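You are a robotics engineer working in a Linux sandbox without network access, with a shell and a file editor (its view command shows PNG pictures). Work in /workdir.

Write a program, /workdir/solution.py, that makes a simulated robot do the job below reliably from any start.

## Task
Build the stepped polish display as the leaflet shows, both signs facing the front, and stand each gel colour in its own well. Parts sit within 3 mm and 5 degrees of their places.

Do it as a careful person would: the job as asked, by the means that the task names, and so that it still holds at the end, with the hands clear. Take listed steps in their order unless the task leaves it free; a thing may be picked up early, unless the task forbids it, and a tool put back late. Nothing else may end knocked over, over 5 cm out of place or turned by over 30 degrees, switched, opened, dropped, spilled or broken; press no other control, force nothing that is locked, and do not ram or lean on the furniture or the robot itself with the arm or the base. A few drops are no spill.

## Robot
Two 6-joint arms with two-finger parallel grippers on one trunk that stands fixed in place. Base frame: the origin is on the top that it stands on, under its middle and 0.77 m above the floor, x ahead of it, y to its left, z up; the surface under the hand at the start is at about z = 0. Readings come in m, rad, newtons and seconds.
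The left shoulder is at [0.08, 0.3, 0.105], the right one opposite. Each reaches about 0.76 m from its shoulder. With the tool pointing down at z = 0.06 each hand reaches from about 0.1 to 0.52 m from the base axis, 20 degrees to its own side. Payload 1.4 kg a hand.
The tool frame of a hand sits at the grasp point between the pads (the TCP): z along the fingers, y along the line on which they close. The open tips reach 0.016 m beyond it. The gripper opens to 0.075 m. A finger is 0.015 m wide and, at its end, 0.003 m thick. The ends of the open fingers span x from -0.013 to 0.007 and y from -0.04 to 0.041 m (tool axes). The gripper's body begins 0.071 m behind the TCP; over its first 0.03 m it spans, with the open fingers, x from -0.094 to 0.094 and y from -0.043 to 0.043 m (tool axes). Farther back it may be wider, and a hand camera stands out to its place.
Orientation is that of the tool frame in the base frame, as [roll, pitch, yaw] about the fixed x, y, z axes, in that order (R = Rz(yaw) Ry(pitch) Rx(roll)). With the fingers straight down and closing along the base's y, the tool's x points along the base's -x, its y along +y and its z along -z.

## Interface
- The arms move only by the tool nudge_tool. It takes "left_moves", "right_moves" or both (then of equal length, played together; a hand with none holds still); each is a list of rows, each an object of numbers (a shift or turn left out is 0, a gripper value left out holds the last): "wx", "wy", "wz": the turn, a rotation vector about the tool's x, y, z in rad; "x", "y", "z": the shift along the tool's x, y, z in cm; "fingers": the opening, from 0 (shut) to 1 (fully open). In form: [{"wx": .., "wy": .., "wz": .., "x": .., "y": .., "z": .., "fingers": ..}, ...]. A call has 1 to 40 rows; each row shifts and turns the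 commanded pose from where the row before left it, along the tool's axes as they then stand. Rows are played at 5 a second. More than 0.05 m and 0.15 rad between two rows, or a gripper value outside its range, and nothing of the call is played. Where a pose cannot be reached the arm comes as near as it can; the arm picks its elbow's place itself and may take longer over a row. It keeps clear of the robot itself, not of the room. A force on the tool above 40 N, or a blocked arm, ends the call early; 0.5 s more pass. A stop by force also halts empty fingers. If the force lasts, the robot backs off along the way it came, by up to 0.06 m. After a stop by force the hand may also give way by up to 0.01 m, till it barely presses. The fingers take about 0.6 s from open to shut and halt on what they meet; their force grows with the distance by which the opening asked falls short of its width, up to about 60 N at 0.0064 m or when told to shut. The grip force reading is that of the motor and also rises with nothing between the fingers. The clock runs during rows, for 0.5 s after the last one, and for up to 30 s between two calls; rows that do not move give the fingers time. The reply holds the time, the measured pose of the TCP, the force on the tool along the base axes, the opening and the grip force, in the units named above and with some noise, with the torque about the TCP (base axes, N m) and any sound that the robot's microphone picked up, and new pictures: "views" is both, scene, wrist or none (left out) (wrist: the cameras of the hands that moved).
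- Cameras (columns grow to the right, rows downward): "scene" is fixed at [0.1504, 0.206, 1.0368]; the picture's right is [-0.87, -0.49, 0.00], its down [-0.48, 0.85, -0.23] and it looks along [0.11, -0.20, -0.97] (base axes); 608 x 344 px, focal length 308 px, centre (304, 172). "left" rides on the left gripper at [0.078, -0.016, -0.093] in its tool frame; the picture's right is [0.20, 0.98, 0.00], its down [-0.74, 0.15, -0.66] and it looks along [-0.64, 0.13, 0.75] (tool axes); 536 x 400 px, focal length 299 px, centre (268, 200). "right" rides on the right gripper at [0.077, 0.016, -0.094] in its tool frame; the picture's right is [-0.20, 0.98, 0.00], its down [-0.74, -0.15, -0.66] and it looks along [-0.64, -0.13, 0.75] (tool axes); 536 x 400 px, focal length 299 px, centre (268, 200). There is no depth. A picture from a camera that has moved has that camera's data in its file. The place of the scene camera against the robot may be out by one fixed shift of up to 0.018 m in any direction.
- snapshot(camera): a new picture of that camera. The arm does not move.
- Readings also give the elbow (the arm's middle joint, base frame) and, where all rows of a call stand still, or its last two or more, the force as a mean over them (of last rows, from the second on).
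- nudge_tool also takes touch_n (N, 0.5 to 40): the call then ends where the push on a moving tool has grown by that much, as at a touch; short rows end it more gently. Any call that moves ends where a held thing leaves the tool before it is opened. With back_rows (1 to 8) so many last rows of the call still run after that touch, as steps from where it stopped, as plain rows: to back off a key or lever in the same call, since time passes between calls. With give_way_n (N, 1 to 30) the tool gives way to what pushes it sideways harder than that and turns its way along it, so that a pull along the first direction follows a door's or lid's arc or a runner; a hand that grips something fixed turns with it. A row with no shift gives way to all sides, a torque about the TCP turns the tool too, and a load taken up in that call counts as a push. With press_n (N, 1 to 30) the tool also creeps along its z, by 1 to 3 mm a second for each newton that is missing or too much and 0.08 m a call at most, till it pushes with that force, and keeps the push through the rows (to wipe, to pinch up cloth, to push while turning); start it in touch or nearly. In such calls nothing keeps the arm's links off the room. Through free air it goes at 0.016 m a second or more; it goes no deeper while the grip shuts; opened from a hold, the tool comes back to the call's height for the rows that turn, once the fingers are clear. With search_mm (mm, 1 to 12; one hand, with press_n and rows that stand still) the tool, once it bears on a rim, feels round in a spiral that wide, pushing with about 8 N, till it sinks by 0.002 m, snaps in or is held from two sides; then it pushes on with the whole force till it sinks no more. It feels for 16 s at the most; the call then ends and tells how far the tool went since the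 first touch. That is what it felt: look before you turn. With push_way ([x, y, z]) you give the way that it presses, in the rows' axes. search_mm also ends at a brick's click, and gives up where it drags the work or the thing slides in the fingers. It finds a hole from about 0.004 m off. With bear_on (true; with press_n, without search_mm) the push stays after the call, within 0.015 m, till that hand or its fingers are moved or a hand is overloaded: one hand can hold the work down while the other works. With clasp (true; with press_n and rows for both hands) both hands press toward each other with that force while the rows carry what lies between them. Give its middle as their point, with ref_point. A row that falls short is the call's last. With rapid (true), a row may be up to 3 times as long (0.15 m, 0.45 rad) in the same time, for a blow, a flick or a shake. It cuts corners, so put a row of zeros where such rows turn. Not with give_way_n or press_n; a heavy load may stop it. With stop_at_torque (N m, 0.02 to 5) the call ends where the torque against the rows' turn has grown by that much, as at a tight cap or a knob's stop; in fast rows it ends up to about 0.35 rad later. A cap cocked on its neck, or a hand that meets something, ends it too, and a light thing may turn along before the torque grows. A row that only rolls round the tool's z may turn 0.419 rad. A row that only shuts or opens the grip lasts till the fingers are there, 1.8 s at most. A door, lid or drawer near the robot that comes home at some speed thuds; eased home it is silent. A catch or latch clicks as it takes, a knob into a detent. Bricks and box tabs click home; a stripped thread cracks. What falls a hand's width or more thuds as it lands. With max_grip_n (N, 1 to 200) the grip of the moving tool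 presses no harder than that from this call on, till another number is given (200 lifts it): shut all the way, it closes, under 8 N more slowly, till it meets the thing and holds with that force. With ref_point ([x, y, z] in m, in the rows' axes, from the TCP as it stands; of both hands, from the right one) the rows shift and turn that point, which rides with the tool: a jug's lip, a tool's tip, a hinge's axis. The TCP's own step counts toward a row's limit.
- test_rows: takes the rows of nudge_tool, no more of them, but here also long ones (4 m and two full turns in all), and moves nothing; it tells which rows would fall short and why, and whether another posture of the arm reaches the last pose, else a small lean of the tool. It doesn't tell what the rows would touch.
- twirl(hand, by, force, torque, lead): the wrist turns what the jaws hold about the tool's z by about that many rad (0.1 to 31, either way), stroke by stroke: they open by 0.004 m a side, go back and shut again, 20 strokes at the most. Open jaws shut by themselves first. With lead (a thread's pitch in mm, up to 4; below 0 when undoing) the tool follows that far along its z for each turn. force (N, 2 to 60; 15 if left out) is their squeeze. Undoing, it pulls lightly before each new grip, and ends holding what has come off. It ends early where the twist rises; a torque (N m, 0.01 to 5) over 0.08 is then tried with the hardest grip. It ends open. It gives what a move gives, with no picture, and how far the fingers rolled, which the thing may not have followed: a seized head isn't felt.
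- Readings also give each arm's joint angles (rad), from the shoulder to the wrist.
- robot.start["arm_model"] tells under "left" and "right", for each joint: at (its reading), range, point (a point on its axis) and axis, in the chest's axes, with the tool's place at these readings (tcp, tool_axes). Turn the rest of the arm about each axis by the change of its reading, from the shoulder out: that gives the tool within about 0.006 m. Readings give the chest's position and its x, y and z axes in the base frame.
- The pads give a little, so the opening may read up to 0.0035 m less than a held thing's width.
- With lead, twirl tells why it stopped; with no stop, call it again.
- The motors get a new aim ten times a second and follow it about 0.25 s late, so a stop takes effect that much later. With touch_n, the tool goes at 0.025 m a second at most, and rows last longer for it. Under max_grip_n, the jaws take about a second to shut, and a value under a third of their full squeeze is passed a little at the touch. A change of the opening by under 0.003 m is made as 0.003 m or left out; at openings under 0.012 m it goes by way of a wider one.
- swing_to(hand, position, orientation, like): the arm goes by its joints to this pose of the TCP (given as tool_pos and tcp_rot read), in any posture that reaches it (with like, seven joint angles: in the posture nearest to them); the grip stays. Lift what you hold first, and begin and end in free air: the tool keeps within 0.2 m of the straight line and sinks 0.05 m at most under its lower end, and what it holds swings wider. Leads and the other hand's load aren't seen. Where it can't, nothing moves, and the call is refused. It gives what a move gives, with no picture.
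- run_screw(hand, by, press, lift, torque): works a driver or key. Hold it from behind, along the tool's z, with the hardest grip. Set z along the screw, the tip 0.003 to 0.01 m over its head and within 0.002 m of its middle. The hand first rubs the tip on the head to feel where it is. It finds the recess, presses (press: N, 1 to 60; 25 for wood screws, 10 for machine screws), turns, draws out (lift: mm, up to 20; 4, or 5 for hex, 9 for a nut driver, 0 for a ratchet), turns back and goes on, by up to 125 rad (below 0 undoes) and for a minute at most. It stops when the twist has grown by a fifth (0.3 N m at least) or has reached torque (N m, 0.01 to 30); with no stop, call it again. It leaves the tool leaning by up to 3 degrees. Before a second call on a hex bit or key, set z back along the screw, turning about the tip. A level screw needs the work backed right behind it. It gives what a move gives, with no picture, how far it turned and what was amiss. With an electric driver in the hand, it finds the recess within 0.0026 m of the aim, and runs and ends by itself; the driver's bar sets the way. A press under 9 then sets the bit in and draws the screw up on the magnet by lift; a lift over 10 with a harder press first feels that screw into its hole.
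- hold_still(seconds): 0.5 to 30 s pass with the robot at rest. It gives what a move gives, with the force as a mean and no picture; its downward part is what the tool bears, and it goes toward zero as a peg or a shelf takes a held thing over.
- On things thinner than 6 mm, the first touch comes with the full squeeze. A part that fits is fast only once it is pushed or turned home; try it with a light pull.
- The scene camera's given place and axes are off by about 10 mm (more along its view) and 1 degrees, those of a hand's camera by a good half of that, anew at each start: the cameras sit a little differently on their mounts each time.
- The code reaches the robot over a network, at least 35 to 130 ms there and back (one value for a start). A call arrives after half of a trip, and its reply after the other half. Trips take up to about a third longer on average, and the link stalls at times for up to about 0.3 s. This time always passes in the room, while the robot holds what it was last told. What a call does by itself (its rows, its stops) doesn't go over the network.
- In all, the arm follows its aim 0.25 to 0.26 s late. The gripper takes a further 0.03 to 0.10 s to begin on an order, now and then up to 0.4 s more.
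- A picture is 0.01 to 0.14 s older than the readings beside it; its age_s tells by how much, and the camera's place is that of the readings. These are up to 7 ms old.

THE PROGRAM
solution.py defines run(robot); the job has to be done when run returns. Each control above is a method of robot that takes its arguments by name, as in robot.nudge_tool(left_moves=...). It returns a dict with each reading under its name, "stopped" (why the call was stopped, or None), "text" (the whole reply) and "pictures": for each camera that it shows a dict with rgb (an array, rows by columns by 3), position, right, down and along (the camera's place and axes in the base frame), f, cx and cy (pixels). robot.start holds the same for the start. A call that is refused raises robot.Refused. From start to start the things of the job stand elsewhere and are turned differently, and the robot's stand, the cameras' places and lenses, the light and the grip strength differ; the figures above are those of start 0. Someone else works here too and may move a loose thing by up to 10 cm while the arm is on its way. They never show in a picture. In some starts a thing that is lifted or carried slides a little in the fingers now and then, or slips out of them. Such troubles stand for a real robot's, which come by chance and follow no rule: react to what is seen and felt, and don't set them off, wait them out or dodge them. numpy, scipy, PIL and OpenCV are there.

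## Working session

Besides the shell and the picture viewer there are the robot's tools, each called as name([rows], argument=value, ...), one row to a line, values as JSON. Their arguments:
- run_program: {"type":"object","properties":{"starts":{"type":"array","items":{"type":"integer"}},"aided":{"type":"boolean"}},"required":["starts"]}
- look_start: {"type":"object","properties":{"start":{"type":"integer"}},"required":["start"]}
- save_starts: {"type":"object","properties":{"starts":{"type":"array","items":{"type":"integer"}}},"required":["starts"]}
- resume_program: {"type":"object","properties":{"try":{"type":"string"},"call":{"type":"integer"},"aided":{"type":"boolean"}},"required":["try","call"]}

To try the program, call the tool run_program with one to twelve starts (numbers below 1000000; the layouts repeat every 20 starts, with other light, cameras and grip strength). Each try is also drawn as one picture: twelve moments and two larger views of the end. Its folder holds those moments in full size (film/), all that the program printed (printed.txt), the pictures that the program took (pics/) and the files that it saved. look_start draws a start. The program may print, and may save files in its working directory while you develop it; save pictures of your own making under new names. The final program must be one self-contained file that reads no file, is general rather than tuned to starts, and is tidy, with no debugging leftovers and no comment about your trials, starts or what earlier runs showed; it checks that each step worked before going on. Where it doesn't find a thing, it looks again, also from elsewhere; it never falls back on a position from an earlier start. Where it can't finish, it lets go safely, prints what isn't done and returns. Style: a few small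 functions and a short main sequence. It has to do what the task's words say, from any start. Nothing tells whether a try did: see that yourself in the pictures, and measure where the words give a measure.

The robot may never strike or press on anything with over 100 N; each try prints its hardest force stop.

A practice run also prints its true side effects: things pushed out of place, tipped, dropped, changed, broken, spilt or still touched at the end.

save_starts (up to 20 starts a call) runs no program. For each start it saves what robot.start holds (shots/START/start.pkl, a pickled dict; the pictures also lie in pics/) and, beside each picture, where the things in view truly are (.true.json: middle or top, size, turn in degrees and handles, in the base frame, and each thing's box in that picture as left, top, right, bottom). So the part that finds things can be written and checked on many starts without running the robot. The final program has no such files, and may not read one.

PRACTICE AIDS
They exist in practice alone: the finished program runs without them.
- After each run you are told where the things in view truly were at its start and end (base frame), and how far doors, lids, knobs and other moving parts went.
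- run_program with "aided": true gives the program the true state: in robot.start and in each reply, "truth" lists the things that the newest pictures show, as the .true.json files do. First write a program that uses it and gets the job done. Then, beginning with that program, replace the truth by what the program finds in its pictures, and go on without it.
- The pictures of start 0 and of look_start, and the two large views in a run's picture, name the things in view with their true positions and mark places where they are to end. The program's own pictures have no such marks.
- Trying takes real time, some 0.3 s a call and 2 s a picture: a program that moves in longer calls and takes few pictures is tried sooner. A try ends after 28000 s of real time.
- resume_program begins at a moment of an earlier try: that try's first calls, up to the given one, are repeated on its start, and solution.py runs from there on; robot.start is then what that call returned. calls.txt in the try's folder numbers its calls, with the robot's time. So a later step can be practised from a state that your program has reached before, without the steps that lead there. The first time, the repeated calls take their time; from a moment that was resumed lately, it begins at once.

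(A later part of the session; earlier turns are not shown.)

run_program(starts=[200,201,202,203,204,205])

```text
start 200: the program ran to its end; ended at 1053 s after 834 calls; force stops 0; side effects: none; picture: runs/061_start200/film.png
truly, at the start (base frame, m): display base middle [0.286, 0.003, 0.008], turned 167.0 degrees; price sign middle [0.436, 0.292, 0.022], turned -86.0 degrees; bottle shelf middle [0.231, 0.281, 0.02], turned -85.0 degrees; bottle shelf middle [0.304, 0.283, 0.02], turned -87.0 degrees; bottle shelf middle [0.378, 0.285, 0.02], turned -85.0 degrees; side panel middle [0.33, -0.461, 0.087], turned -91.0 degrees; side panel middle [0.33, -0.411, 0.087], turned -91.0 degrees; pink gel polish middle [0.354, -0.264, 0.04], turned -90.0 degrees; red gel polish middle [0.238, -0.322, 0.04], turned -90.0 degrees; orange gel polish middle [0.412, -0.206, 0.04], turned -90.0 degrees; yellow gel polish middle [0.296, -0.264, 0.04], turned -90.0 degrees; green gel polish middle [0.412, -0.322, 0.04], turned -90.0 degrees; teal gel polish middle [0.238, -0.206, 0.04], turned -90.0 degrees; blue gel polish middle [0.296, -0.322, 0.04], turned -90.0 degrees; purple gel polish middle [0.396, -0.252, 0.04], turned 88.0 degrees; white gel polish middle [0.307, -0.192, 0.04], turned -163.0 degrees
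truly, at the end (base frame, m): display base middle [0.25, -0.003, 0.008], turned -91.0 degrees; header sign middle [0.327, -0.003, 0.166], turned -91.0 degrees; price sign middle [0.163, -0.002, 0.024], turned -91.0 degrees; bottle shelf middle [0.202, -0.002, 0.034], turned -91.0 degrees; bottle shelf middle [0.247, -0.003, 0.059], turned -90.0 degrees; bottle shelf middle [0.293, -0.003, 0.084], turned -91.0 degrees; side panel middle [0.257, -0.098, 0.088], turned -91.0 degrees; side panel middle [0.259, 0.092, 0.088], turned -91.0 degrees; pink gel polish middle [0.203, 0.062, 0.066], turned -75.0 degrees; red gel polish middle [0.202, 0.018, 0.066], turned -47.0 degrees; orange gel polish middle [0.202, -0.022, 0.066], turned -105.0 degrees; yellow gel polish middle [0.202, -0.065, 0.066], turned -105.0 degrees; green gel polish middle [0.248, 0.059, 0.091], turned -91.0 degrees; teal gel polish middle [0.246, 0.018, 0.091], turned -106.0 degrees; blue gel polish middle [0.246, -0.024, 0.091], turned -91.0 degrees; purple gel polish middle [0.246, -0.065, 0.091], turned 73.0 degrees
The display is finished.

start 201: the program ran to its end; ended at 1240 s after 1016 calls; force stops 0; side effects: none; picture: runs/061_start201/film.png
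truly, at the start (base frame, m): display base middle [0.22, -0.035, 0.008], turned 84.0 degrees; header sign middle [0.239, -0.575, 0.029], turned -165.0 degrees; price sign middle [0.38, 0.257, 0.022], turned -89.0 degrees; bottle shelf middle [0.175, 0.255, 0.02], turned -88.0 degrees; bottle shelf middle [0.248, 0.253, 0.02], turned -90.0 degrees; bottle shelf middle [0.321, 0.252, 0.02], turned -88.0 degrees; side panel middle [0.233, -0.524, 0.087], turned -75.0 degrees; side panel middle [0.22, -0.476, 0.087], turned -75.0 degrees; pink gel polish middle [0.307, -0.307, 0.04], turned -88.0 degrees; red gel polish middle [0.193, -0.37, 0.04], turned -88.0 degrees; orange gel polish middle [0.363, -0.247, 0.04], turned -88.0 degrees; yellow gel polish middle [0.249, -0.31, 0.04], turned -88.0 degrees; green gel polish middle [0.36, -0.375, 0.04], turned -15.0 degrees; teal gel polish middle [0.189, -0.254, 0.04], turned -88.0 degrees; blue gel polish middle [0.251, -0.368, 0.04], turned -88.0 degrees; purple gel polish middle [0.365, -0.305, 0.04], turned -88.0 degrees
truly, at the end (base frame, m): display base middle [0.254, -0.038, 0.008], turned -90.0 degrees; header sign middle [0.331, -0.037, 0.166], turned -90.0 degrees; price sign middle [0.166, -0.038, 0.024], turned -90.0 degrees; bottle shelf middle [0.205, -0.038, 0.034], turned -90.0 degrees; bottle shelf middle [0.251, -0.038, 0.059], turned -90.0 degrees; bottle shelf middle [0.297, -0.038, 0.084], turned -90.0 degrees; side panel middle [0.262, -0.133, 0.088], turned -90.0 degrees; side panel middle [0.262, 0.057, 0.088], turned -90.0 degrees; pink gel polish middle [0.205, 0.025, 0.066], turned -73.0 degrees; red gel polish middle [0.206, -0.018, 0.066], turned -13.0 degrees; orange gel polish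 middle [0.205, -0.06, 0.066], turned -104.0 degrees; yellow gel polish middle [0.205, -0.101, 0.066], turned -57.0 degrees; green gel polish middle [0.25, 0.025, 0.091], turned 0.0 degrees; teal gel polish middle [0.25, -0.017, 0.091], turned -74.0 degrees; blue gel polish middle [0.25, -0.059, 0.091], turned -43.0 degrees; purple gel polish middle [0.252, -0.1, 0.091], turned -87.0 degrees
The display is finished.

start 202: the program ran to its end; ended at 1366 s after 1093 calls; force stops 0; side effects: none; picture: runs/061_start202/film.png
truly, at the start (base frame, m): display base middle [0.289, 0.034, 0.008], turned -88.0 degrees; header sign middle [0.237, -0.473, 0.029], turned 179.0 degrees; price sign middle [0.379, 0.34, 0.022], turned -94.0 degrees; bottle shelf middle [0.175, 0.358, 0.02], turned -93.0 degrees; bottle shelf middle [0.248, 0.35, 0.02], turned -95.0 degrees; bottle shelf middle [0.32, 0.341, 0.02], turned -94.0 degrees; side panel middle [0.245, -0.423, 0.087], turned -91.0 degrees; side panel middle [0.246, -0.373, 0.087], turned -91.0 degrees; pink gel polish middle [0.304, -0.214, 0.04], turned -90.0 degrees; red gel polish middle [0.188, -0.272, 0.04], turned -90.0 degrees; orange gel polish middle [0.377, -0.16, 0.04], turned 147.0 degrees; yellow gel polish middle [0.246, -0.214, 0.04], turned -90.0 degrees; green gel polish middle [0.362, -0.272, 0.04], turned -90.0 degrees; teal gel polish middle [0.188, -0.156, 0.04], turned -90.0 degrees; blue gel polish middle [0.246, -0.272, 0.04], turned -90.0 degrees; purple gel polish middle [0.362, -0.214, 0.04], turned -90.0 degrees
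truly, at the end (base frame, m): display base middle [0.254, 0.035, 0.008], turned -90.0 degrees; header sign middle [0.331, 0.035, 0.166], turned -90.0 degrees; price sign middle [0.167, 0.036, 0.024], turned -90.0 degrees; bottle shelf middle [0.205, 0.036, 0.034], turned 89.0 degrees; bottle shelf middle [0.25, 0.035, 0.059], turned 89.0 degrees; bottle shelf middle [0.297, 0.035, 0.084], turned 89.0 degrees; side panel middle [0.263, 0.13, 0.088], turned -90.0 degrees; side panel middle [0.261, -0.06, 0.088], turned -90.0 degrees; pink gel polish middle [0.205, 0.098, 0.066], turned -91.0 degrees; red gel polish middle [0.204, 0.056, 0.066], turned -46.0 degrees; orange gel polish middle [0.203, 0.015, 0.066], turned 116.0 degrees; yellow gel polish middle [0.203, -0.027, 0.066], turned -91.0 degrees; green gel polish middle [0.251, 0.098, 0.091], turned -91.0 degrees; teal gel polish middle [0.25, 0.055, 0.091], turned -121.0 degrees; blue gel polish middle [0.25, 0.014, 0.091], turned -76.0 degrees; purple gel polish middle [0.249, -0.028, 0.091], turned -106.0 degrees
The display is finished.

start 203: the program ran to its end; ended at 1296 s after 1070 calls; force stops 0; side effects: none; picture: runs/061_start203/film.png
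truly, at the start (base frame, m): display base middle [0.302, -0.006, 0.008], turned -4.0 degrees; header sign middle [0.308, -0.518, 0.029], turned -173.0 degrees; price sign middle [0.43, 0.25, 0.022], turned -89.0 degrees; bottle shelf middle [0.225, 0.25, 0.02], turned -88.0 degrees; bottle shelf middle [0.298, 0.248, 0.02], turned -90.0 degrees; bottle shelf middle [0.371, 0.246, 0.02], turned -89.0 degrees; side panel middle [0.31, -0.468, 0.087], turned -83.0 degrees; side panel middle [0.304, -0.418, 0.087], turned -83.0 degrees; pink gel polish middle [0.354, -0.264, 0.04], turned -90.0 degrees; red gel polish middle [0.238, -0.322, 0.04], turned -90.0 degrees; orange gel polish middle [0.412, -0.206, 0.04], turned -90.0 degrees; yellow gel polish middle [0.296, -0.264, 0.04], turned -90.0 degrees; green gel polish middle [0.412, -0.322, 0.04], turned -90.0 degrees; teal gel polish middle [0.238, -0.206, 0.04], turned -90.0 degrees; blue gel polish middle [0.296, -0.322, 0.04], turned -90.0 degrees; purple gel polish middle [0.412, -0.264, 0.04], turned -90.0 degrees
truly, at the end (base frame, m): display base middle [0.253, -0.022, 0.008], turned -90.0 degrees; header sign middle [0.331, -0.022, 0.166], turned -90.0 degrees; price sign middle [0.166, -0.023, 0.024], turned -90.0 degrees; bottle shelf middle [0.205, -0.022, 0.034], turned -90.0 degrees; bottle shelf middle [0.251, -0.022, 0.059], turned -90.0 degrees; bottle shelf middle [0.297, -0.022, 0.084], turned -90.0 degrees; side panel middle [0.262, -0.117, 0.088], turned -90.0 degrees; side panel middle [0.262, 0.073, 0.088], turned -90.0 degrees; pink gel polish middle [0.205, 0.04, 0.066], turned -75.0 degrees; red gel polish middle [0.204, -0.002, 0.066], turned -60.0 degrees; orange gel polish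 middle [0.204, -0.043, 0.066], turned -105.0 degrees; yellow gel polish middle [0.204, -0.085, 0.066], turned -90.0 degrees; green gel polish middle [0.25, 0.04, 0.091], turned -91.0 degrees; teal gel polish middle [0.25, -0.001, 0.091], turned -104.0 degrees; blue gel polish middle [0.25, -0.044, 0.091], turned -90.0 degrees; purple gel polish middle [0.251, -0.085, 0.091], turned -90.0 degrees
The display is finished.

start 204: the program ran to its end; ended at 1154 s after 912 calls; force stops 0; side effects: none; picture: runs/061_start204/film.png
truly, at the start (base frame, m): display base middle [0.252, -0.009, 0.008], turned -162.0 degrees; header sign middle [0.335, -0.5, 0.029], turned 179.0 degrees; price sign middle [0.43, 0.291, 0.022], turned -88.0 degrees; bottle shelf middle [0.225, 0.287, 0.02], turned -87.0 degrees; bottle shelf middle [0.298, 0.286, 0.02], turned -89.0 degrees; bottle shelf middle [0.365, 0.349, 0.02], turned -89.0 degrees; side panel middle [0.344, -0.45, 0.087], turned -91.0 degrees; side panel middle [0.345, -0.4, 0.087], turned -91.0 degrees; pink gel polish middle [0.354, -0.264, 0.04], turned -90.0 degrees; red gel polish middle [0.238, -0.322, 0.04], turned -90.0 degrees; orange gel polish middle [0.412, -0.206, 0.04], turned -90.0 degrees; yellow gel polish middle [0.296, -0.264, 0.04], turned -90.0 degrees; green gel polish middle [0.412, -0.322, 0.04], turned -90.0 degrees; teal gel polish middle [0.25, -0.198, 0.04], turned 158.0 degrees; blue gel polish middle [0.296, -0.322, 0.04], turned -90.0 degrees; purple gel polish middle [0.412, -0.264, 0.04], turned -90.0 degrees
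truly, at the end (base frame, m): display base middle [0.25, 0.0, 0.008], turned -91.0 degrees; header sign middle [0.327, -0.001, 0.166], turned -91.0 degrees; price sign middle [0.163, 0.0, 0.024], turned -91.0 degrees; bottle shelf middle [0.2, 0.0, 0.034], turned -91.0 degrees; bottle shelf middle [0.247, 0.0, 0.059], turned -91.0 degrees; bottle shelf middle [0.293, -0.001, 0.084], turned 89.0 degrees; side panel middle [0.257, -0.095, 0.088], turned -91.0 degrees; side panel middle [0.258, 0.095, 0.088], turned -91.0 degrees; pink gel polish middle [0.202, 0.062, 0.066], turned -75.0 degrees; red gel polish middle [0.2, 0.022, 0.066], turned -61.0 degrees; orange gel polish middle [0.201, -0.022, 0.066], turned -90.0 degrees; yellow gel polish middle [0.2, -0.063, 0.066], turned -106.0 degrees; green gel polish middle [0.246, 0.062, 0.091], turned -91.0 degrees; teal gel polish middle [0.247, 0.02, 0.091], turned 128.0 degrees; blue gel polish middle [0.246, -0.021, 0.091], turned -90.0 degrees; purple gel polish middle [0.246, -0.063, 0.091], turned -91.0 degrees
The display is finished.

start 205: the program ran to its end; ended at 1045 s after 854 calls; force stops 0; side effects: none; picture: runs/061_start205/film.png
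truly, at the start (base frame, m): display base middle [0.358, 0.002, 0.008], turned -93.0 degrees; header sign middle [0.31, -0.511, 0.029], turned 179.0 degrees; price sign middle [0.435, 0.281, 0.022], turned -90.0 degrees; bottle shelf middle [0.222, 0.32, 0.02], turned 97.0 degrees; bottle shelf middle [0.303, 0.281, 0.02], turned -91.0 degrees; bottle shelf middle [0.376, 0.278, 0.02], turned -90.0 degrees; side panel middle [0.319, -0.461, 0.087], turned -91.0 degrees; side panel middle [0.321, -0.411, 0.087], turned -91.0 degrees; pink gel polish middle [0.354, -0.264, 0.04], turned -90.0 degrees; red gel polish middle [0.238, -0.322, 0.04], turned -90.0 degrees; orange gel polish middle [0.412, -0.206, 0.04], turned -90.0 degrees; yellow gel polish middle [0.296, -0.264, 0.04], turned -90.0 degrees; green gel polish middle [0.412, -0.322, 0.04], turned -90.0 degrees; teal gel polish middle [0.238, -0.206, 0.04], turned -90.0 degrees; blue gel polish middle [0.296, -0.322, 0.04], turned -90.0 degrees; purple gel polish middle [0.412, -0.264, 0.04], turned -90.0 degrees
truly, at the end (base frame, m): display base middle [0.253, -0.01, 0.008], turned -90.0 degrees; header sign middle [0.33, -0.009, 0.166], turned -89.0 degrees; price sign middle [0.166, -0.01, 0.024], turned -90.0 degrees; bottle shelf middle [0.205, -0.01, 0.034], turned 90.0 degrees; bottle shelf middle [0.25, -0.01, 0.059], turned -90.0 degrees; bottle shelf middle [0.296, -0.009, 0.084], turned -90.0 degrees; side panel middle [0.26, 0.085, 0.088], turned -90.0 degrees; side panel middle [0.262, -0.105, 0.088], turned -90.0 degrees; pink gel polish middle [0.205, 0.053, 0.066], turned -75.0 degrees; red gel polish middle [0.205, 0.012, 0.066], turned -45.0 degrees; orange gel polish middle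 [0.204, -0.031, 0.066], turned -90.0 degrees; yellow gel polish middle [0.206, -0.072, 0.066], turned -90.0 degrees; green gel polish middle [0.249, 0.054, 0.091], turned -90.0 degrees; teal gel polish middle [0.249, 0.012, 0.091], turned -104.0 degrees; blue gel polish middle [0.25, -0.032, 0.091], turned -90.0 degrees; purple gel polish middle [0.251, -0.072, 0.091], turned -89.0 degrees
The display is finished.
```

```bash
cd /workdir; ls runs/061_start200 runs/061_start200/film; ls runs/061_start200/pics | tail -5; ls start0/pics; python3 -c "
from PIL import Image
print(Image.open('runs/061_start200/film.png').size)"
```

```text
runs/061_start200:
calls.txt
film
film.png
pics
printed.txt
solution.py

runs/061_start200/film:
00_0s.png
01_29s.png
02_95s.png
03_138s.png
04_207s.png
05_257s.png
06_355s.png
07_445s.png
08_622s.png
09_765s.png
10_992s.png
11_1053s.png
875_left.png
878_left.json
878_left.png
879_left.json
879_left.png
000_left.json
000_left.png
000_right.json
000_right.png
000_scene.json
000_scene.png
(1280, 1000)
```

View /workdir/runs/061_start200/film.png

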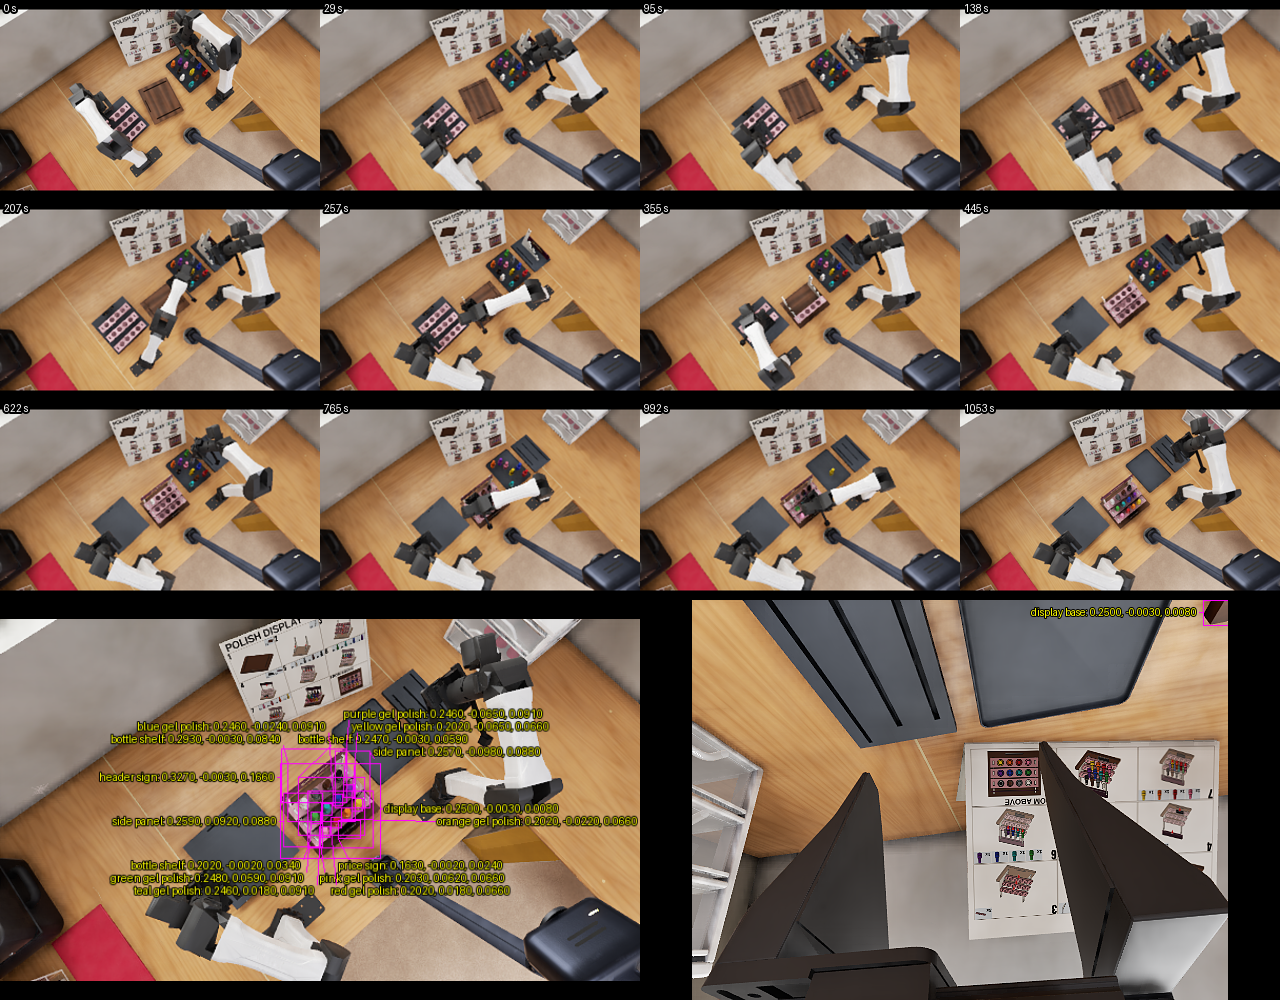

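```bash
cd /workdir && cat > last.py <<'E'
import sys,glob,cv2,numpy as np
ims=[]
for d in sorted(sum([glob.glob(f'/workdir/runs/{r}_start*') for r in sys.argv[2:]],[])):
    f=sorted(glob.glob(d+'/pics/*.png'),key=lambda f:int(f.split('/')[-1].split('_')[0]))[-int(sys.argv[1])]
    im=cv2.imread(f);im=cv2.rotate(im,cv2.ROTATE_180)
    im=(255*(im/255)**.8).astype(np.uint8)
    cv2.putText(im,d.split('start')[1],(5,22),0,.8,(0,255,255),2);ims.append(im)
while len(ims)%3: ims.append(0*ims[0])
cv2.imwrite('/workdir/v/m.png',np.vstack([np.hstack(ims[i:i+3]) for i in range(0,len(ims),3)]))
E
python3 last.py 1 061
```

```text
(no output)
```

View /workdir/v/m.png

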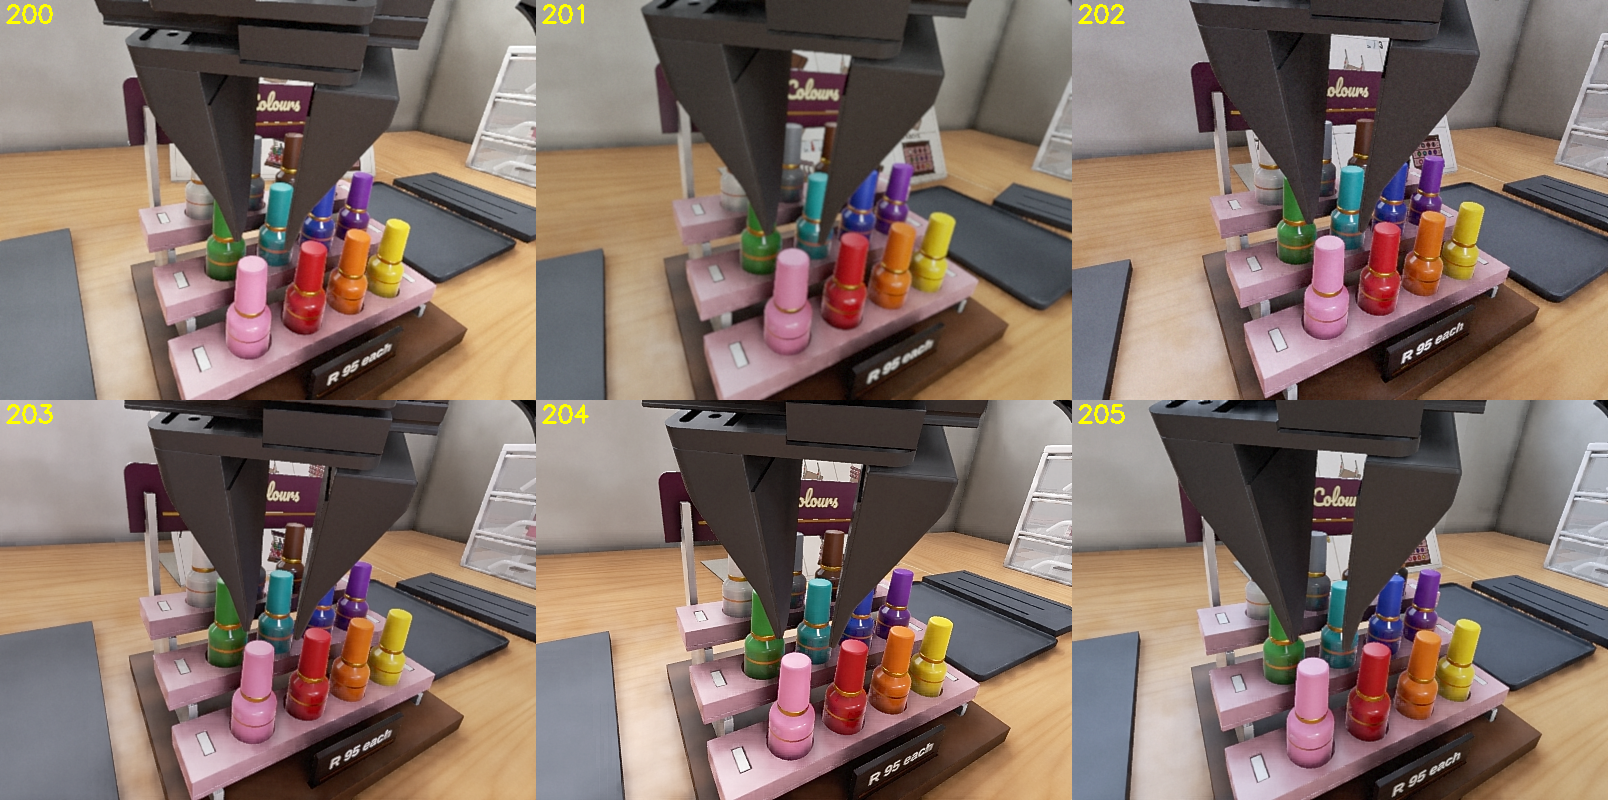

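```bash
cd /workdir && python3 last.py 3 061
```

```text
(no output)
```

View /workdir/v/m.png

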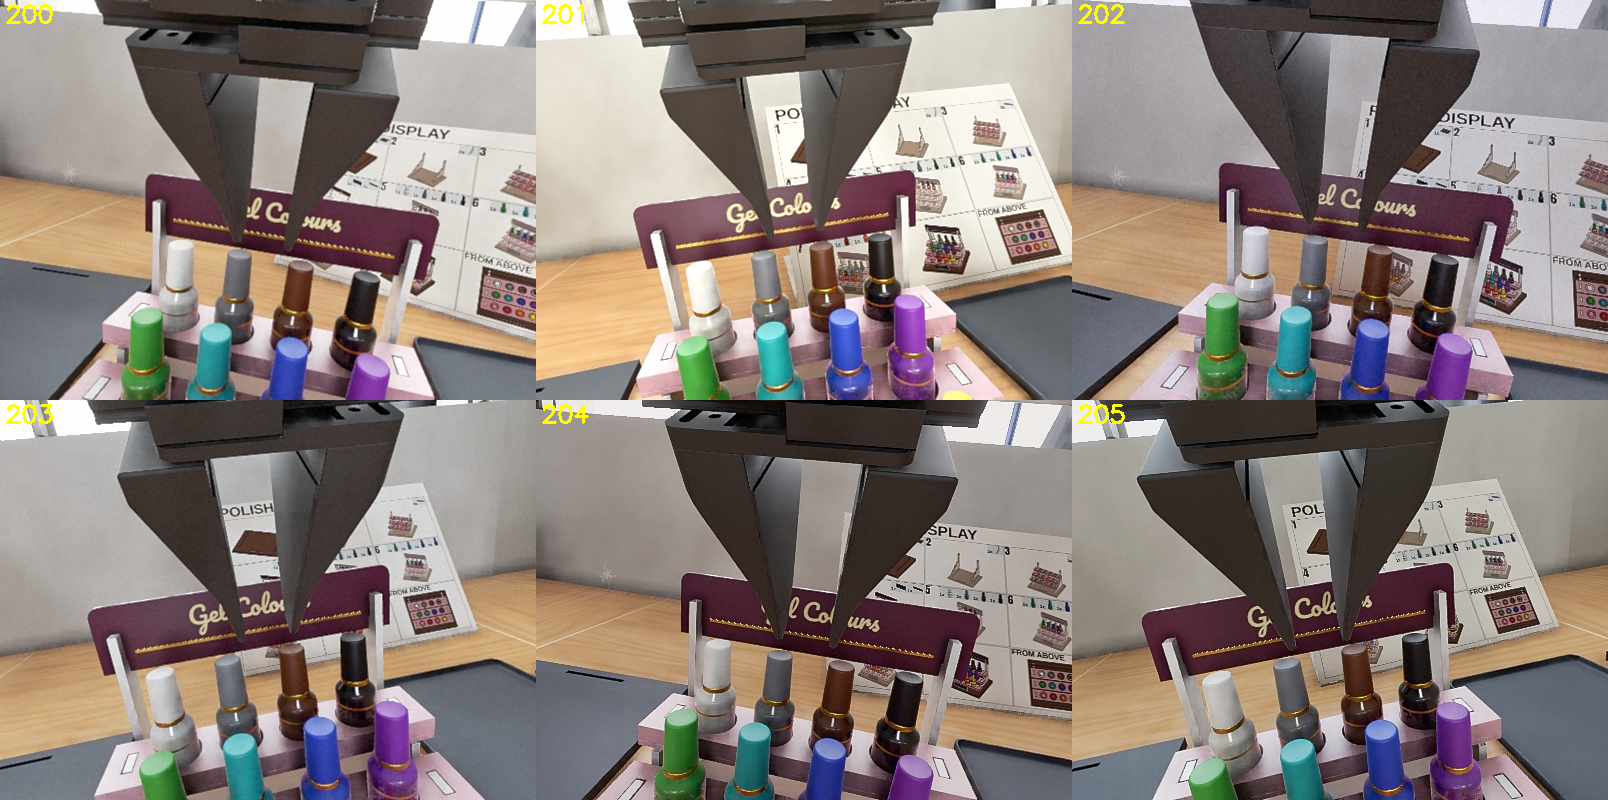

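run_program(starts=[206,207,208,209,210,211])

```text
start 206: the program ran to its end; ended at 1391 s after 1118 calls; force stops 0; side effects: none; picture: runs/062_start206/film.png
truly, at the start (base frame, m): display base middle [0.219, 0.047, 0.008], turned -70.0 degrees; header sign middle [0.268, -0.481, 0.029], turned -166.0 degrees; price sign middle [0.381, 0.356, 0.022], turned -86.0 degrees; bottle shelf middle [0.176, 0.345, 0.02], turned -85.0 degrees; bottle shelf middle [0.249, 0.347, 0.02], turned -87.0 degrees; bottle shelf middle [0.322, 0.349, 0.02], turned -86.0 degrees; side panel middle [0.264, -0.43, 0.087], turned -76.0 degrees; side panel middle [0.252, -0.382, 0.087], turned -76.0 degrees; pink gel polish middle [0.304, -0.214, 0.04], turned -90.0 degrees; red gel polish middle [0.188, -0.272, 0.04], turned -90.0 degrees; orange gel polish middle [0.362, -0.156, 0.04], turned -90.0 degrees; yellow gel polish middle [0.246, -0.214, 0.04], turned -90.0 degrees; green gel polish middle [0.354, -0.27, 0.04], turned -86.0 degrees; teal gel polish middle [0.188, -0.156, 0.04], turned -90.0 degrees; blue gel polish middle [0.246, -0.272, 0.04], turned -90.0 degrees; purple gel polish middle [0.347, -0.207, 0.04], turned 171.0 degrees
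truly, at the end (base frame, m): display base middle [0.256, 0.032, 0.008], turned -90.0 degrees; header sign middle [0.278, -0.492, 0.039], turned -166.0 degrees; price sign middle [0.381, 0.356, 0.022], turned -86.0 degrees; bottle shelf middle [0.208, 0.033, 0.034], turned 90.0 degrees; bottle shelf middle [0.253, 0.032, 0.059], turned 90.0 degrees; bottle shelf middle [0.299, 0.032, 0.084], turned 90.0 degrees; side panel middle [0.264, -0.063, 0.089], turned -90.0 degrees; side panel middle [0.265, 0.127, 0.089], turned -90.0 degrees; pink gel polish middle [0.304, -0.214, 0.04], turned -90.0 degrees; red gel polish middle [0.188, -0.272, 0.04], turned -90.0 degrees; orange gel polish middle [0.362, -0.156, 0.04], turned -90.0 degrees; yellow gel polish middle [0.246, -0.214, 0.04], turned -90.0 degrees; green gel polish middle [0.354, -0.27, 0.04], turned -86.0 degrees; teal gel polish middle [0.188, -0.156, 0.04], turned -90.0 degrees; blue gel polish middle [0.246, -0.272, 0.04], turned -90.0 degrees; purple gel polish middle [0.347, -0.207, 0.04], turned 171.0 degrees
Stopped, because it did not go in. Not done: header sign, price sign, white, grey, brown, black, green, teal, blue, purple, pink, red, orange, yellow

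start 207: the program ran to its end; ended at 1029 s after 840 calls; force stops 0; side effects: none; picture: runs/062_start207/film.png
truly, at the start (base frame, m): display base middle [0.31, -0.004, 0.008], turned 94.0 degrees; header sign middle [0.274, -0.51, 0.029], turned 180.0 degrees; price sign middle [0.381, 0.291, 0.022], turned -88.0 degrees; bottle shelf middle [0.176, 0.285, 0.02], turned -87.0 degrees; bottle shelf middle [0.249, 0.286, 0.02], turned -89.0 degrees; bottle shelf middle [0.322, 0.286, 0.02], turned -87.0 degrees; side panel middle [0.282, -0.46, 0.087], turned -90.0 degrees; side panel middle [0.282, -0.41, 0.087], turned -90.0 degrees; pink gel polish middle [0.308, -0.26, 0.04], turned -89.0 degrees; orange gel polish middle [0.365, -0.201, 0.04], turned -89.0 degrees; yellow gel polish middle [0.25, -0.261, 0.04], turned -89.0 degrees; green gel polish middle [0.367, -0.317, 0.04], turned -89.0 degrees; teal gel polish middle [0.191, -0.204, 0.04], turned -89.0 degrees; blue gel polish middle [0.251, -0.319, 0.04], turned -89.0 degrees; purple gel polish middle [0.366, -0.259, 0.04], turned -89.0 degrees; white gel polish middle [0.249, -0.203, 0.04], turned -89.0 degrees
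truly, at the end (base frame, m): display base middle [0.249, 0.002, 0.008], turned -89.0 degrees; header sign middle [0.327, 0.003, 0.166], turned -89.0 degrees; price sign middle [0.162, 0.001, 0.024], turned -89.0 degrees; bottle shelf middle [0.201, 0.002, 0.034], turned -89.0 degrees; bottle shelf middle [0.247, 0.003, 0.059], turned -89.0 degrees; bottle shelf middle [0.293, 0.003, 0.084], turned -89.0 degrees; side panel middle [0.259, -0.092, 0.088], turned -89.0 degrees; side panel middle [0.256, 0.098, 0.088], turned -89.0 degrees; pink gel polish middle [0.201, 0.065, 0.066], turned -89.0 degrees; red gel polish middle [0.2, 0.023, 0.066], turned -133.0 degrees; orange gel polish middle [0.202, -0.02, 0.066], turned -89.0 degrees; yellow gel polish middle [0.202, -0.061, 0.066], turned -73.0 degrees; green gel polish middle [0.245, 0.066, 0.091], turned -88.0 degrees; teal gel polish middle [0.246, 0.024, 0.091], turned -104.0 degrees; blue gel polish middle [0.246, -0.017, 0.091], turned -58.0 degrees; purple gel polish middle [0.247, -0.059, 0.091], turned -103.0 degrees
The display is finished.

start 208: the program ran to its end; ended at 1085 s after 829 calls; force stops 0; side effects: none; picture: runs/062_start208/film.png
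truly, at the start (base frame, m): display base middle [0.3, 0.067, 0.008], turned -1.0 degrees; header sign middle [0.347, -0.464, 0.029], turned -178.0 degrees; price sign middle [0.434, 0.339, 0.022], turned -94.0 degrees; bottle shelf middle [0.23, 0.357, 0.02], turned -93.0 degrees; bottle shelf middle [0.302, 0.349, 0.02], turned -95.0 degrees; bottle shelf middle [0.375, 0.341, 0.02], turned -94.0 degrees; side panel middle [0.353, -0.414, 0.087], turned -88.0 degrees; side panel middle [0.351, -0.374, 0.086], turned -88.0 degrees; pink gel polish middle [0.365, -0.211, 0.04], turned -90.0 degrees; red gel polish middle [0.249, -0.269, 0.04], turned -90.0 degrees; orange gel polish middle [0.422, -0.153, 0.04], turned -90.0 degrees; yellow gel polish middle [0.307, -0.224, 0.04], turned 107.0 degrees; green gel polish middle [0.423, -0.269, 0.04], turned -90.0 degrees; teal gel polish middle [0.248, -0.153, 0.04], turned -90.0 degrees; blue gel polish middle [0.307, -0.269, 0.04], turned -90.0 degrees; purple gel polish middle [0.422, -0.211, 0.04], turned -90.0 degrees
truly, at the end (base frame, m): display base middle [0.249, 0.027, 0.008], turned -90.0 degrees; header sign middle [0.326, 0.027, 0.166], turned -89.0 degrees; price sign middle [0.162, 0.026, 0.024], turned -90.0 degrees; bottle shelf middle [0.201, 0.027, 0.034], turned 91.0 degrees; bottle shelf middle [0.246, 0.027, 0.059], turned 91.0 degrees; bottle shelf middle [0.292, 0.028, 0.084], turned 91.0 degrees; side panel middle [0.256, 0.122, 0.088], turned -90.0 degrees; side panel middle [0.258, -0.068, 0.088], turned -90.0 degrees; pink gel polish middle [0.2, 0.09, 0.066], turned -90.0 degrees; red gel polish middle [0.2, 0.049, 0.066], turned -59.0 degrees; orange gel polish middle [0.202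, 0.005, 0.066], turned -89.0 degrees; yellow gel polish middle [0.201, -0.035, 0.066], turned 94.0 degrees; green gel polish middle [0.245, 0.091, 0.091], turned -89.0 degrees; teal gel polish middle [0.246, 0.049, 0.091], turned -119.0 degrees; blue gel polish middle [0.246, 0.007, 0.091], turned -89.0 degrees; purple gel polish middle [0.247, -0.035, 0.091], turned -104.0 degrees
The display is finished.

start 209: the program ran to its end; ended at 1103 s after 847 calls; force stops 0; side effects: none; picture: runs/062_start209/film.png
truly, at the start (base frame, m): display base middle [0.333, 0.062, 0.008], turned 5.0 degrees; header sign middle [0.281, -0.471, 0.029], turned -170.0 degrees; price sign middle [0.439, 0.325, 0.022], turned -94.0 degrees; bottle shelf middle [0.235, 0.342, 0.02], turned -93.0 degrees; bottle shelf middle [0.317, 0.309, 0.02], turned 89.0 degrees; bottle shelf middle [0.38, 0.326, 0.02], turned -93.0 degrees; side panel middle [0.281, -0.42, 0.087], turned -80.0 degrees; side panel middle [0.273, -0.371, 0.087], turned -80.0 degrees; pink gel polish middle [0.354, -0.214, 0.04], turned -90.0 degrees; red gel polish middle [0.238, -0.272, 0.04], turned -90.0 degrees; orange gel polish middle [0.412, -0.156, 0.04], turned -90.0 degrees; yellow gel polish middle [0.296, -0.214, 0.04], turned -90.0 degrees; green gel polish middle [0.412, -0.272, 0.04], turned -90.0 degrees; teal gel polish middle [0.225, -0.153, 0.04], turned -152.0 degrees; blue gel polish middle [0.296, -0.272, 0.04], turned -90.0 degrees; purple gel polish middle [0.428, -0.224, 0.04], turned 80.0 degrees
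truly, at the end (base frame, m): display base middle [0.255, 0.03, 0.008], turned -90.0 degrees; header sign middle [0.332, 0.03, 0.166], turned -90.0 degrees; price sign middle [0.168, 0.03, 0.024], turned -90.0 degrees; bottle shelf middle [0.206, 0.03, 0.034], turned 90.0 degrees; bottle shelf middle [0.252, 0.03, 0.059], turned -90.0 degrees; bottle shelf middle [0.298, 0.031, 0.084], turned 90.0 degrees; side panel middle [0.263, -0.065, 0.088], turned -90.0 degrees; side panel middle [0.263, 0.125, 0.088], turned -90.0 degrees; pink gel polish middle [0.205, 0.093, 0.066], turned -90.0 degrees; red gel polish middle [0.205, 0.051, 0.066], turned -75.0 degrees; orange gel polish middle [0.206, 0.01, 0.066], turned -105.0 degrees; yellow gel polish middle [0.206, -0.034, 0.066], turned -90.0 degrees; green gel polish middle [0.251, 0.093, 0.091], turned -75.0 degrees; teal gel polish middle [0.252, 0.052, 0.091], turned 164.0 degrees; blue gel polish middle [0.251, 0.01, 0.091], turned -90.0 degrees; purple gel polish middle [0.251, -0.032, 0.091], turned 66.0 degrees
The display is finished.

start 210: the program ran to its end; ended at 1099 s after 885 calls; force stops 0; side effects: none; picture: runs/062_start210/film.png
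truly, at the start (base frame, m): display base middle [0.293, 0.039, 0.008], turned -80.0 degrees; header sign middle [0.282, -0.462, 0.029], turned 179.0 degrees; price sign middle [0.381, 0.318, 0.022], turned -89.0 degrees; bottle shelf middle [0.176, 0.319, 0.02], turned -88.0 degrees; bottle shelf middle [0.249, 0.317, 0.02], turned -90.0 degrees; bottle shelf middle [0.322, 0.314, 0.02], turned -89.0 degrees; side panel middle [0.291, -0.412, 0.087], turned -91.0 degrees; side panel middle [0.292, -0.362, 0.087], turned -91.0 degrees; pink gel polish middle [0.313, -0.225, 0.04], turned 7.0 degrees; red gel polish middle [0.188, -0.272, 0.04], turned -90.0 degrees; orange gel polish middle [0.356, -0.167, 0.04], turned -173.0 degrees; yellow gel polish middle [0.246, -0.214, 0.04], turned -90.0 degrees; green gel polish middle [0.362, -0.272, 0.04], turned -90.0 degrees; teal gel polish middle [0.188, -0.156, 0.04], turned -90.0 degrees; blue gel polish middle [0.24, -0.259, 0.04], turned 104.0 degrees; purple gel polish middle [0.362, -0.214, 0.04], turned -90.0 degrees
truly, at the end (base frame, m): display base middle [0.256, 0.031, 0.008], turned -90.0 degrees; header sign middle [0.333, 0.032, 0.166], turned -90.0 degrees; price sign middle [0.169, 0.031, 0.024], turned -90.0 degrees; bottle shelf middle [0.207, 0.031, 0.034], turned 90.0 degrees; bottle shelf middle [0.253, 0.032, 0.059], turned 90.0 degrees; bottle shelf middle [0.299, 0.032, 0.084], turned 90.0 degrees; side panel middle [0.264, 0.127, 0.088], turned -90.0 degrees; side panel middle [0.264, -0.063, 0.088], turned -90.0 degrees; pink gel polish middle [0.206, 0.093, 0.066], turned 6.0 degrees; red gel polish middle [0.207, 0.053, 0.066], turned -46.0 degrees; orange gel polish middle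 [0.206, 0.01, 0.066], turned 171.0 degrees; yellow gel polish middle [0.206, -0.033, 0.066], turned -90.0 degrees; green gel polish middle [0.253, 0.094, 0.091], turned -75.0 degrees; teal gel polish middle [0.253, 0.054, 0.091], turned -120.0 degrees; blue gel polish middle [0.253, 0.01, 0.091], turned 119.0 degrees; purple gel polish middle [0.253, -0.032, 0.091], turned -105.0 degrees
The display is finished.

start 211: the program ran to its end; ended at 1148 s after 863 calls; force stops 0; side effects: none; picture: runs/062_start211/film.png
truly, at the start (base frame, m): display base middle [0.287, -0.016, 0.008], turned 83.0 degrees; header sign middle [0.304, -0.5, 0.029], turned 180.0 degrees; price sign middle [0.433, 0.267, 0.022], turned -91.0 degrees; bottle shelf middle [0.228, 0.274, 0.02], turned -90.0 degrees; bottle shelf middle [0.301, 0.27, 0.02], turned -92.0 degrees; bottle shelf middle [0.374, 0.265, 0.02], turned -91.0 degrees; side panel middle [0.312, -0.45, 0.087], turned -90.0 degrees; side panel middle [0.312, -0.4, 0.087], turned -90.0 degrees; pink gel polish middle [0.354, -0.264, 0.04], turned -90.0 degrees; red gel polish middle [0.238, -0.322, 0.04], turned -90.0 degrees; orange gel polish middle [0.413, -0.193, 0.04], turned -177.0 degrees; yellow gel polish middle [0.296, -0.264, 0.04], turned -90.0 degrees; green gel polish middle [0.422, -0.339, 0.04], turned -66.0 degrees; teal gel polish middle [0.245, -0.212, 0.04], turned 85.0 degrees; blue gel polish middle [0.296, -0.322, 0.04], turned -90.0 degrees; purple gel polish middle [0.428, -0.254, 0.04], turned -164.0 degrees
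truly, at the end (base frame, m): display base middle [0.253, -0.017, 0.008], turned -89.0 degrees; header sign middle [0.331, -0.016, 0.166], turned -89.0 degrees; price sign middle [0.166, -0.018, 0.024], turned -90.0 degrees; bottle shelf middle [0.205, -0.017, 0.034], turned -89.0 degrees; bottle shelf middle [0.251, -0.017, 0.059], turned -89.0 degrees; bottle shelf middle [0.297, -0.016, 0.084], turned -89.0 degrees; side panel middle [0.263, -0.112, 0.088], turned -89.0 degrees; side panel middle [0.261, 0.078, 0.088], turned -89.0 degrees; pink gel polish middle [0.205, 0.047, 0.066], turned -75.0 degrees; red gel polish middle [0.205, 0.006, 0.066], turned -45.0 degrees; orange gel polish middle [0.206, -0.037, 0.066], turned -176.0 degrees; yellow gel polish middle [0.206, -0.078, 0.066], turned -104.0 degrees; green gel polish middle [0.251, 0.047, 0.091], turned -66.0 degrees; teal gel polish middle [0.252, 0.004, 0.091], turned 70.0 degrees; blue gel polish middle [0.251, -0.038, 0.091], turned -89.0 degrees; purple gel polish middle [0.251, -0.079, 0.091], turned -163.0 degrees
The display is finished.
```

```bash
cd /workdir; python3 last.py 3 062; wc -l runs/062_start206/calls.txt; head -3 runs/062_start206/calls.txt | cut -c1-200; cat runs/062_start206/printed.txt; ls runs/062_start206/pics/*.png | wc -l;  grep -il "left the tool\|leaves\|slipp\|thud" runs/06[12]_*/calls.txt
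```

```text
1118 runs/062_start206/calls.txt
1 2.4 s nudge_tool
2 4.9 s nudge_tool
3 7.3 s nudge_tool
Stopped, because it did not go in. Not done: header sign, price sign, white, grey, brown, black, green, teal, blue, purple, pink, red, orange, yellow
481
```

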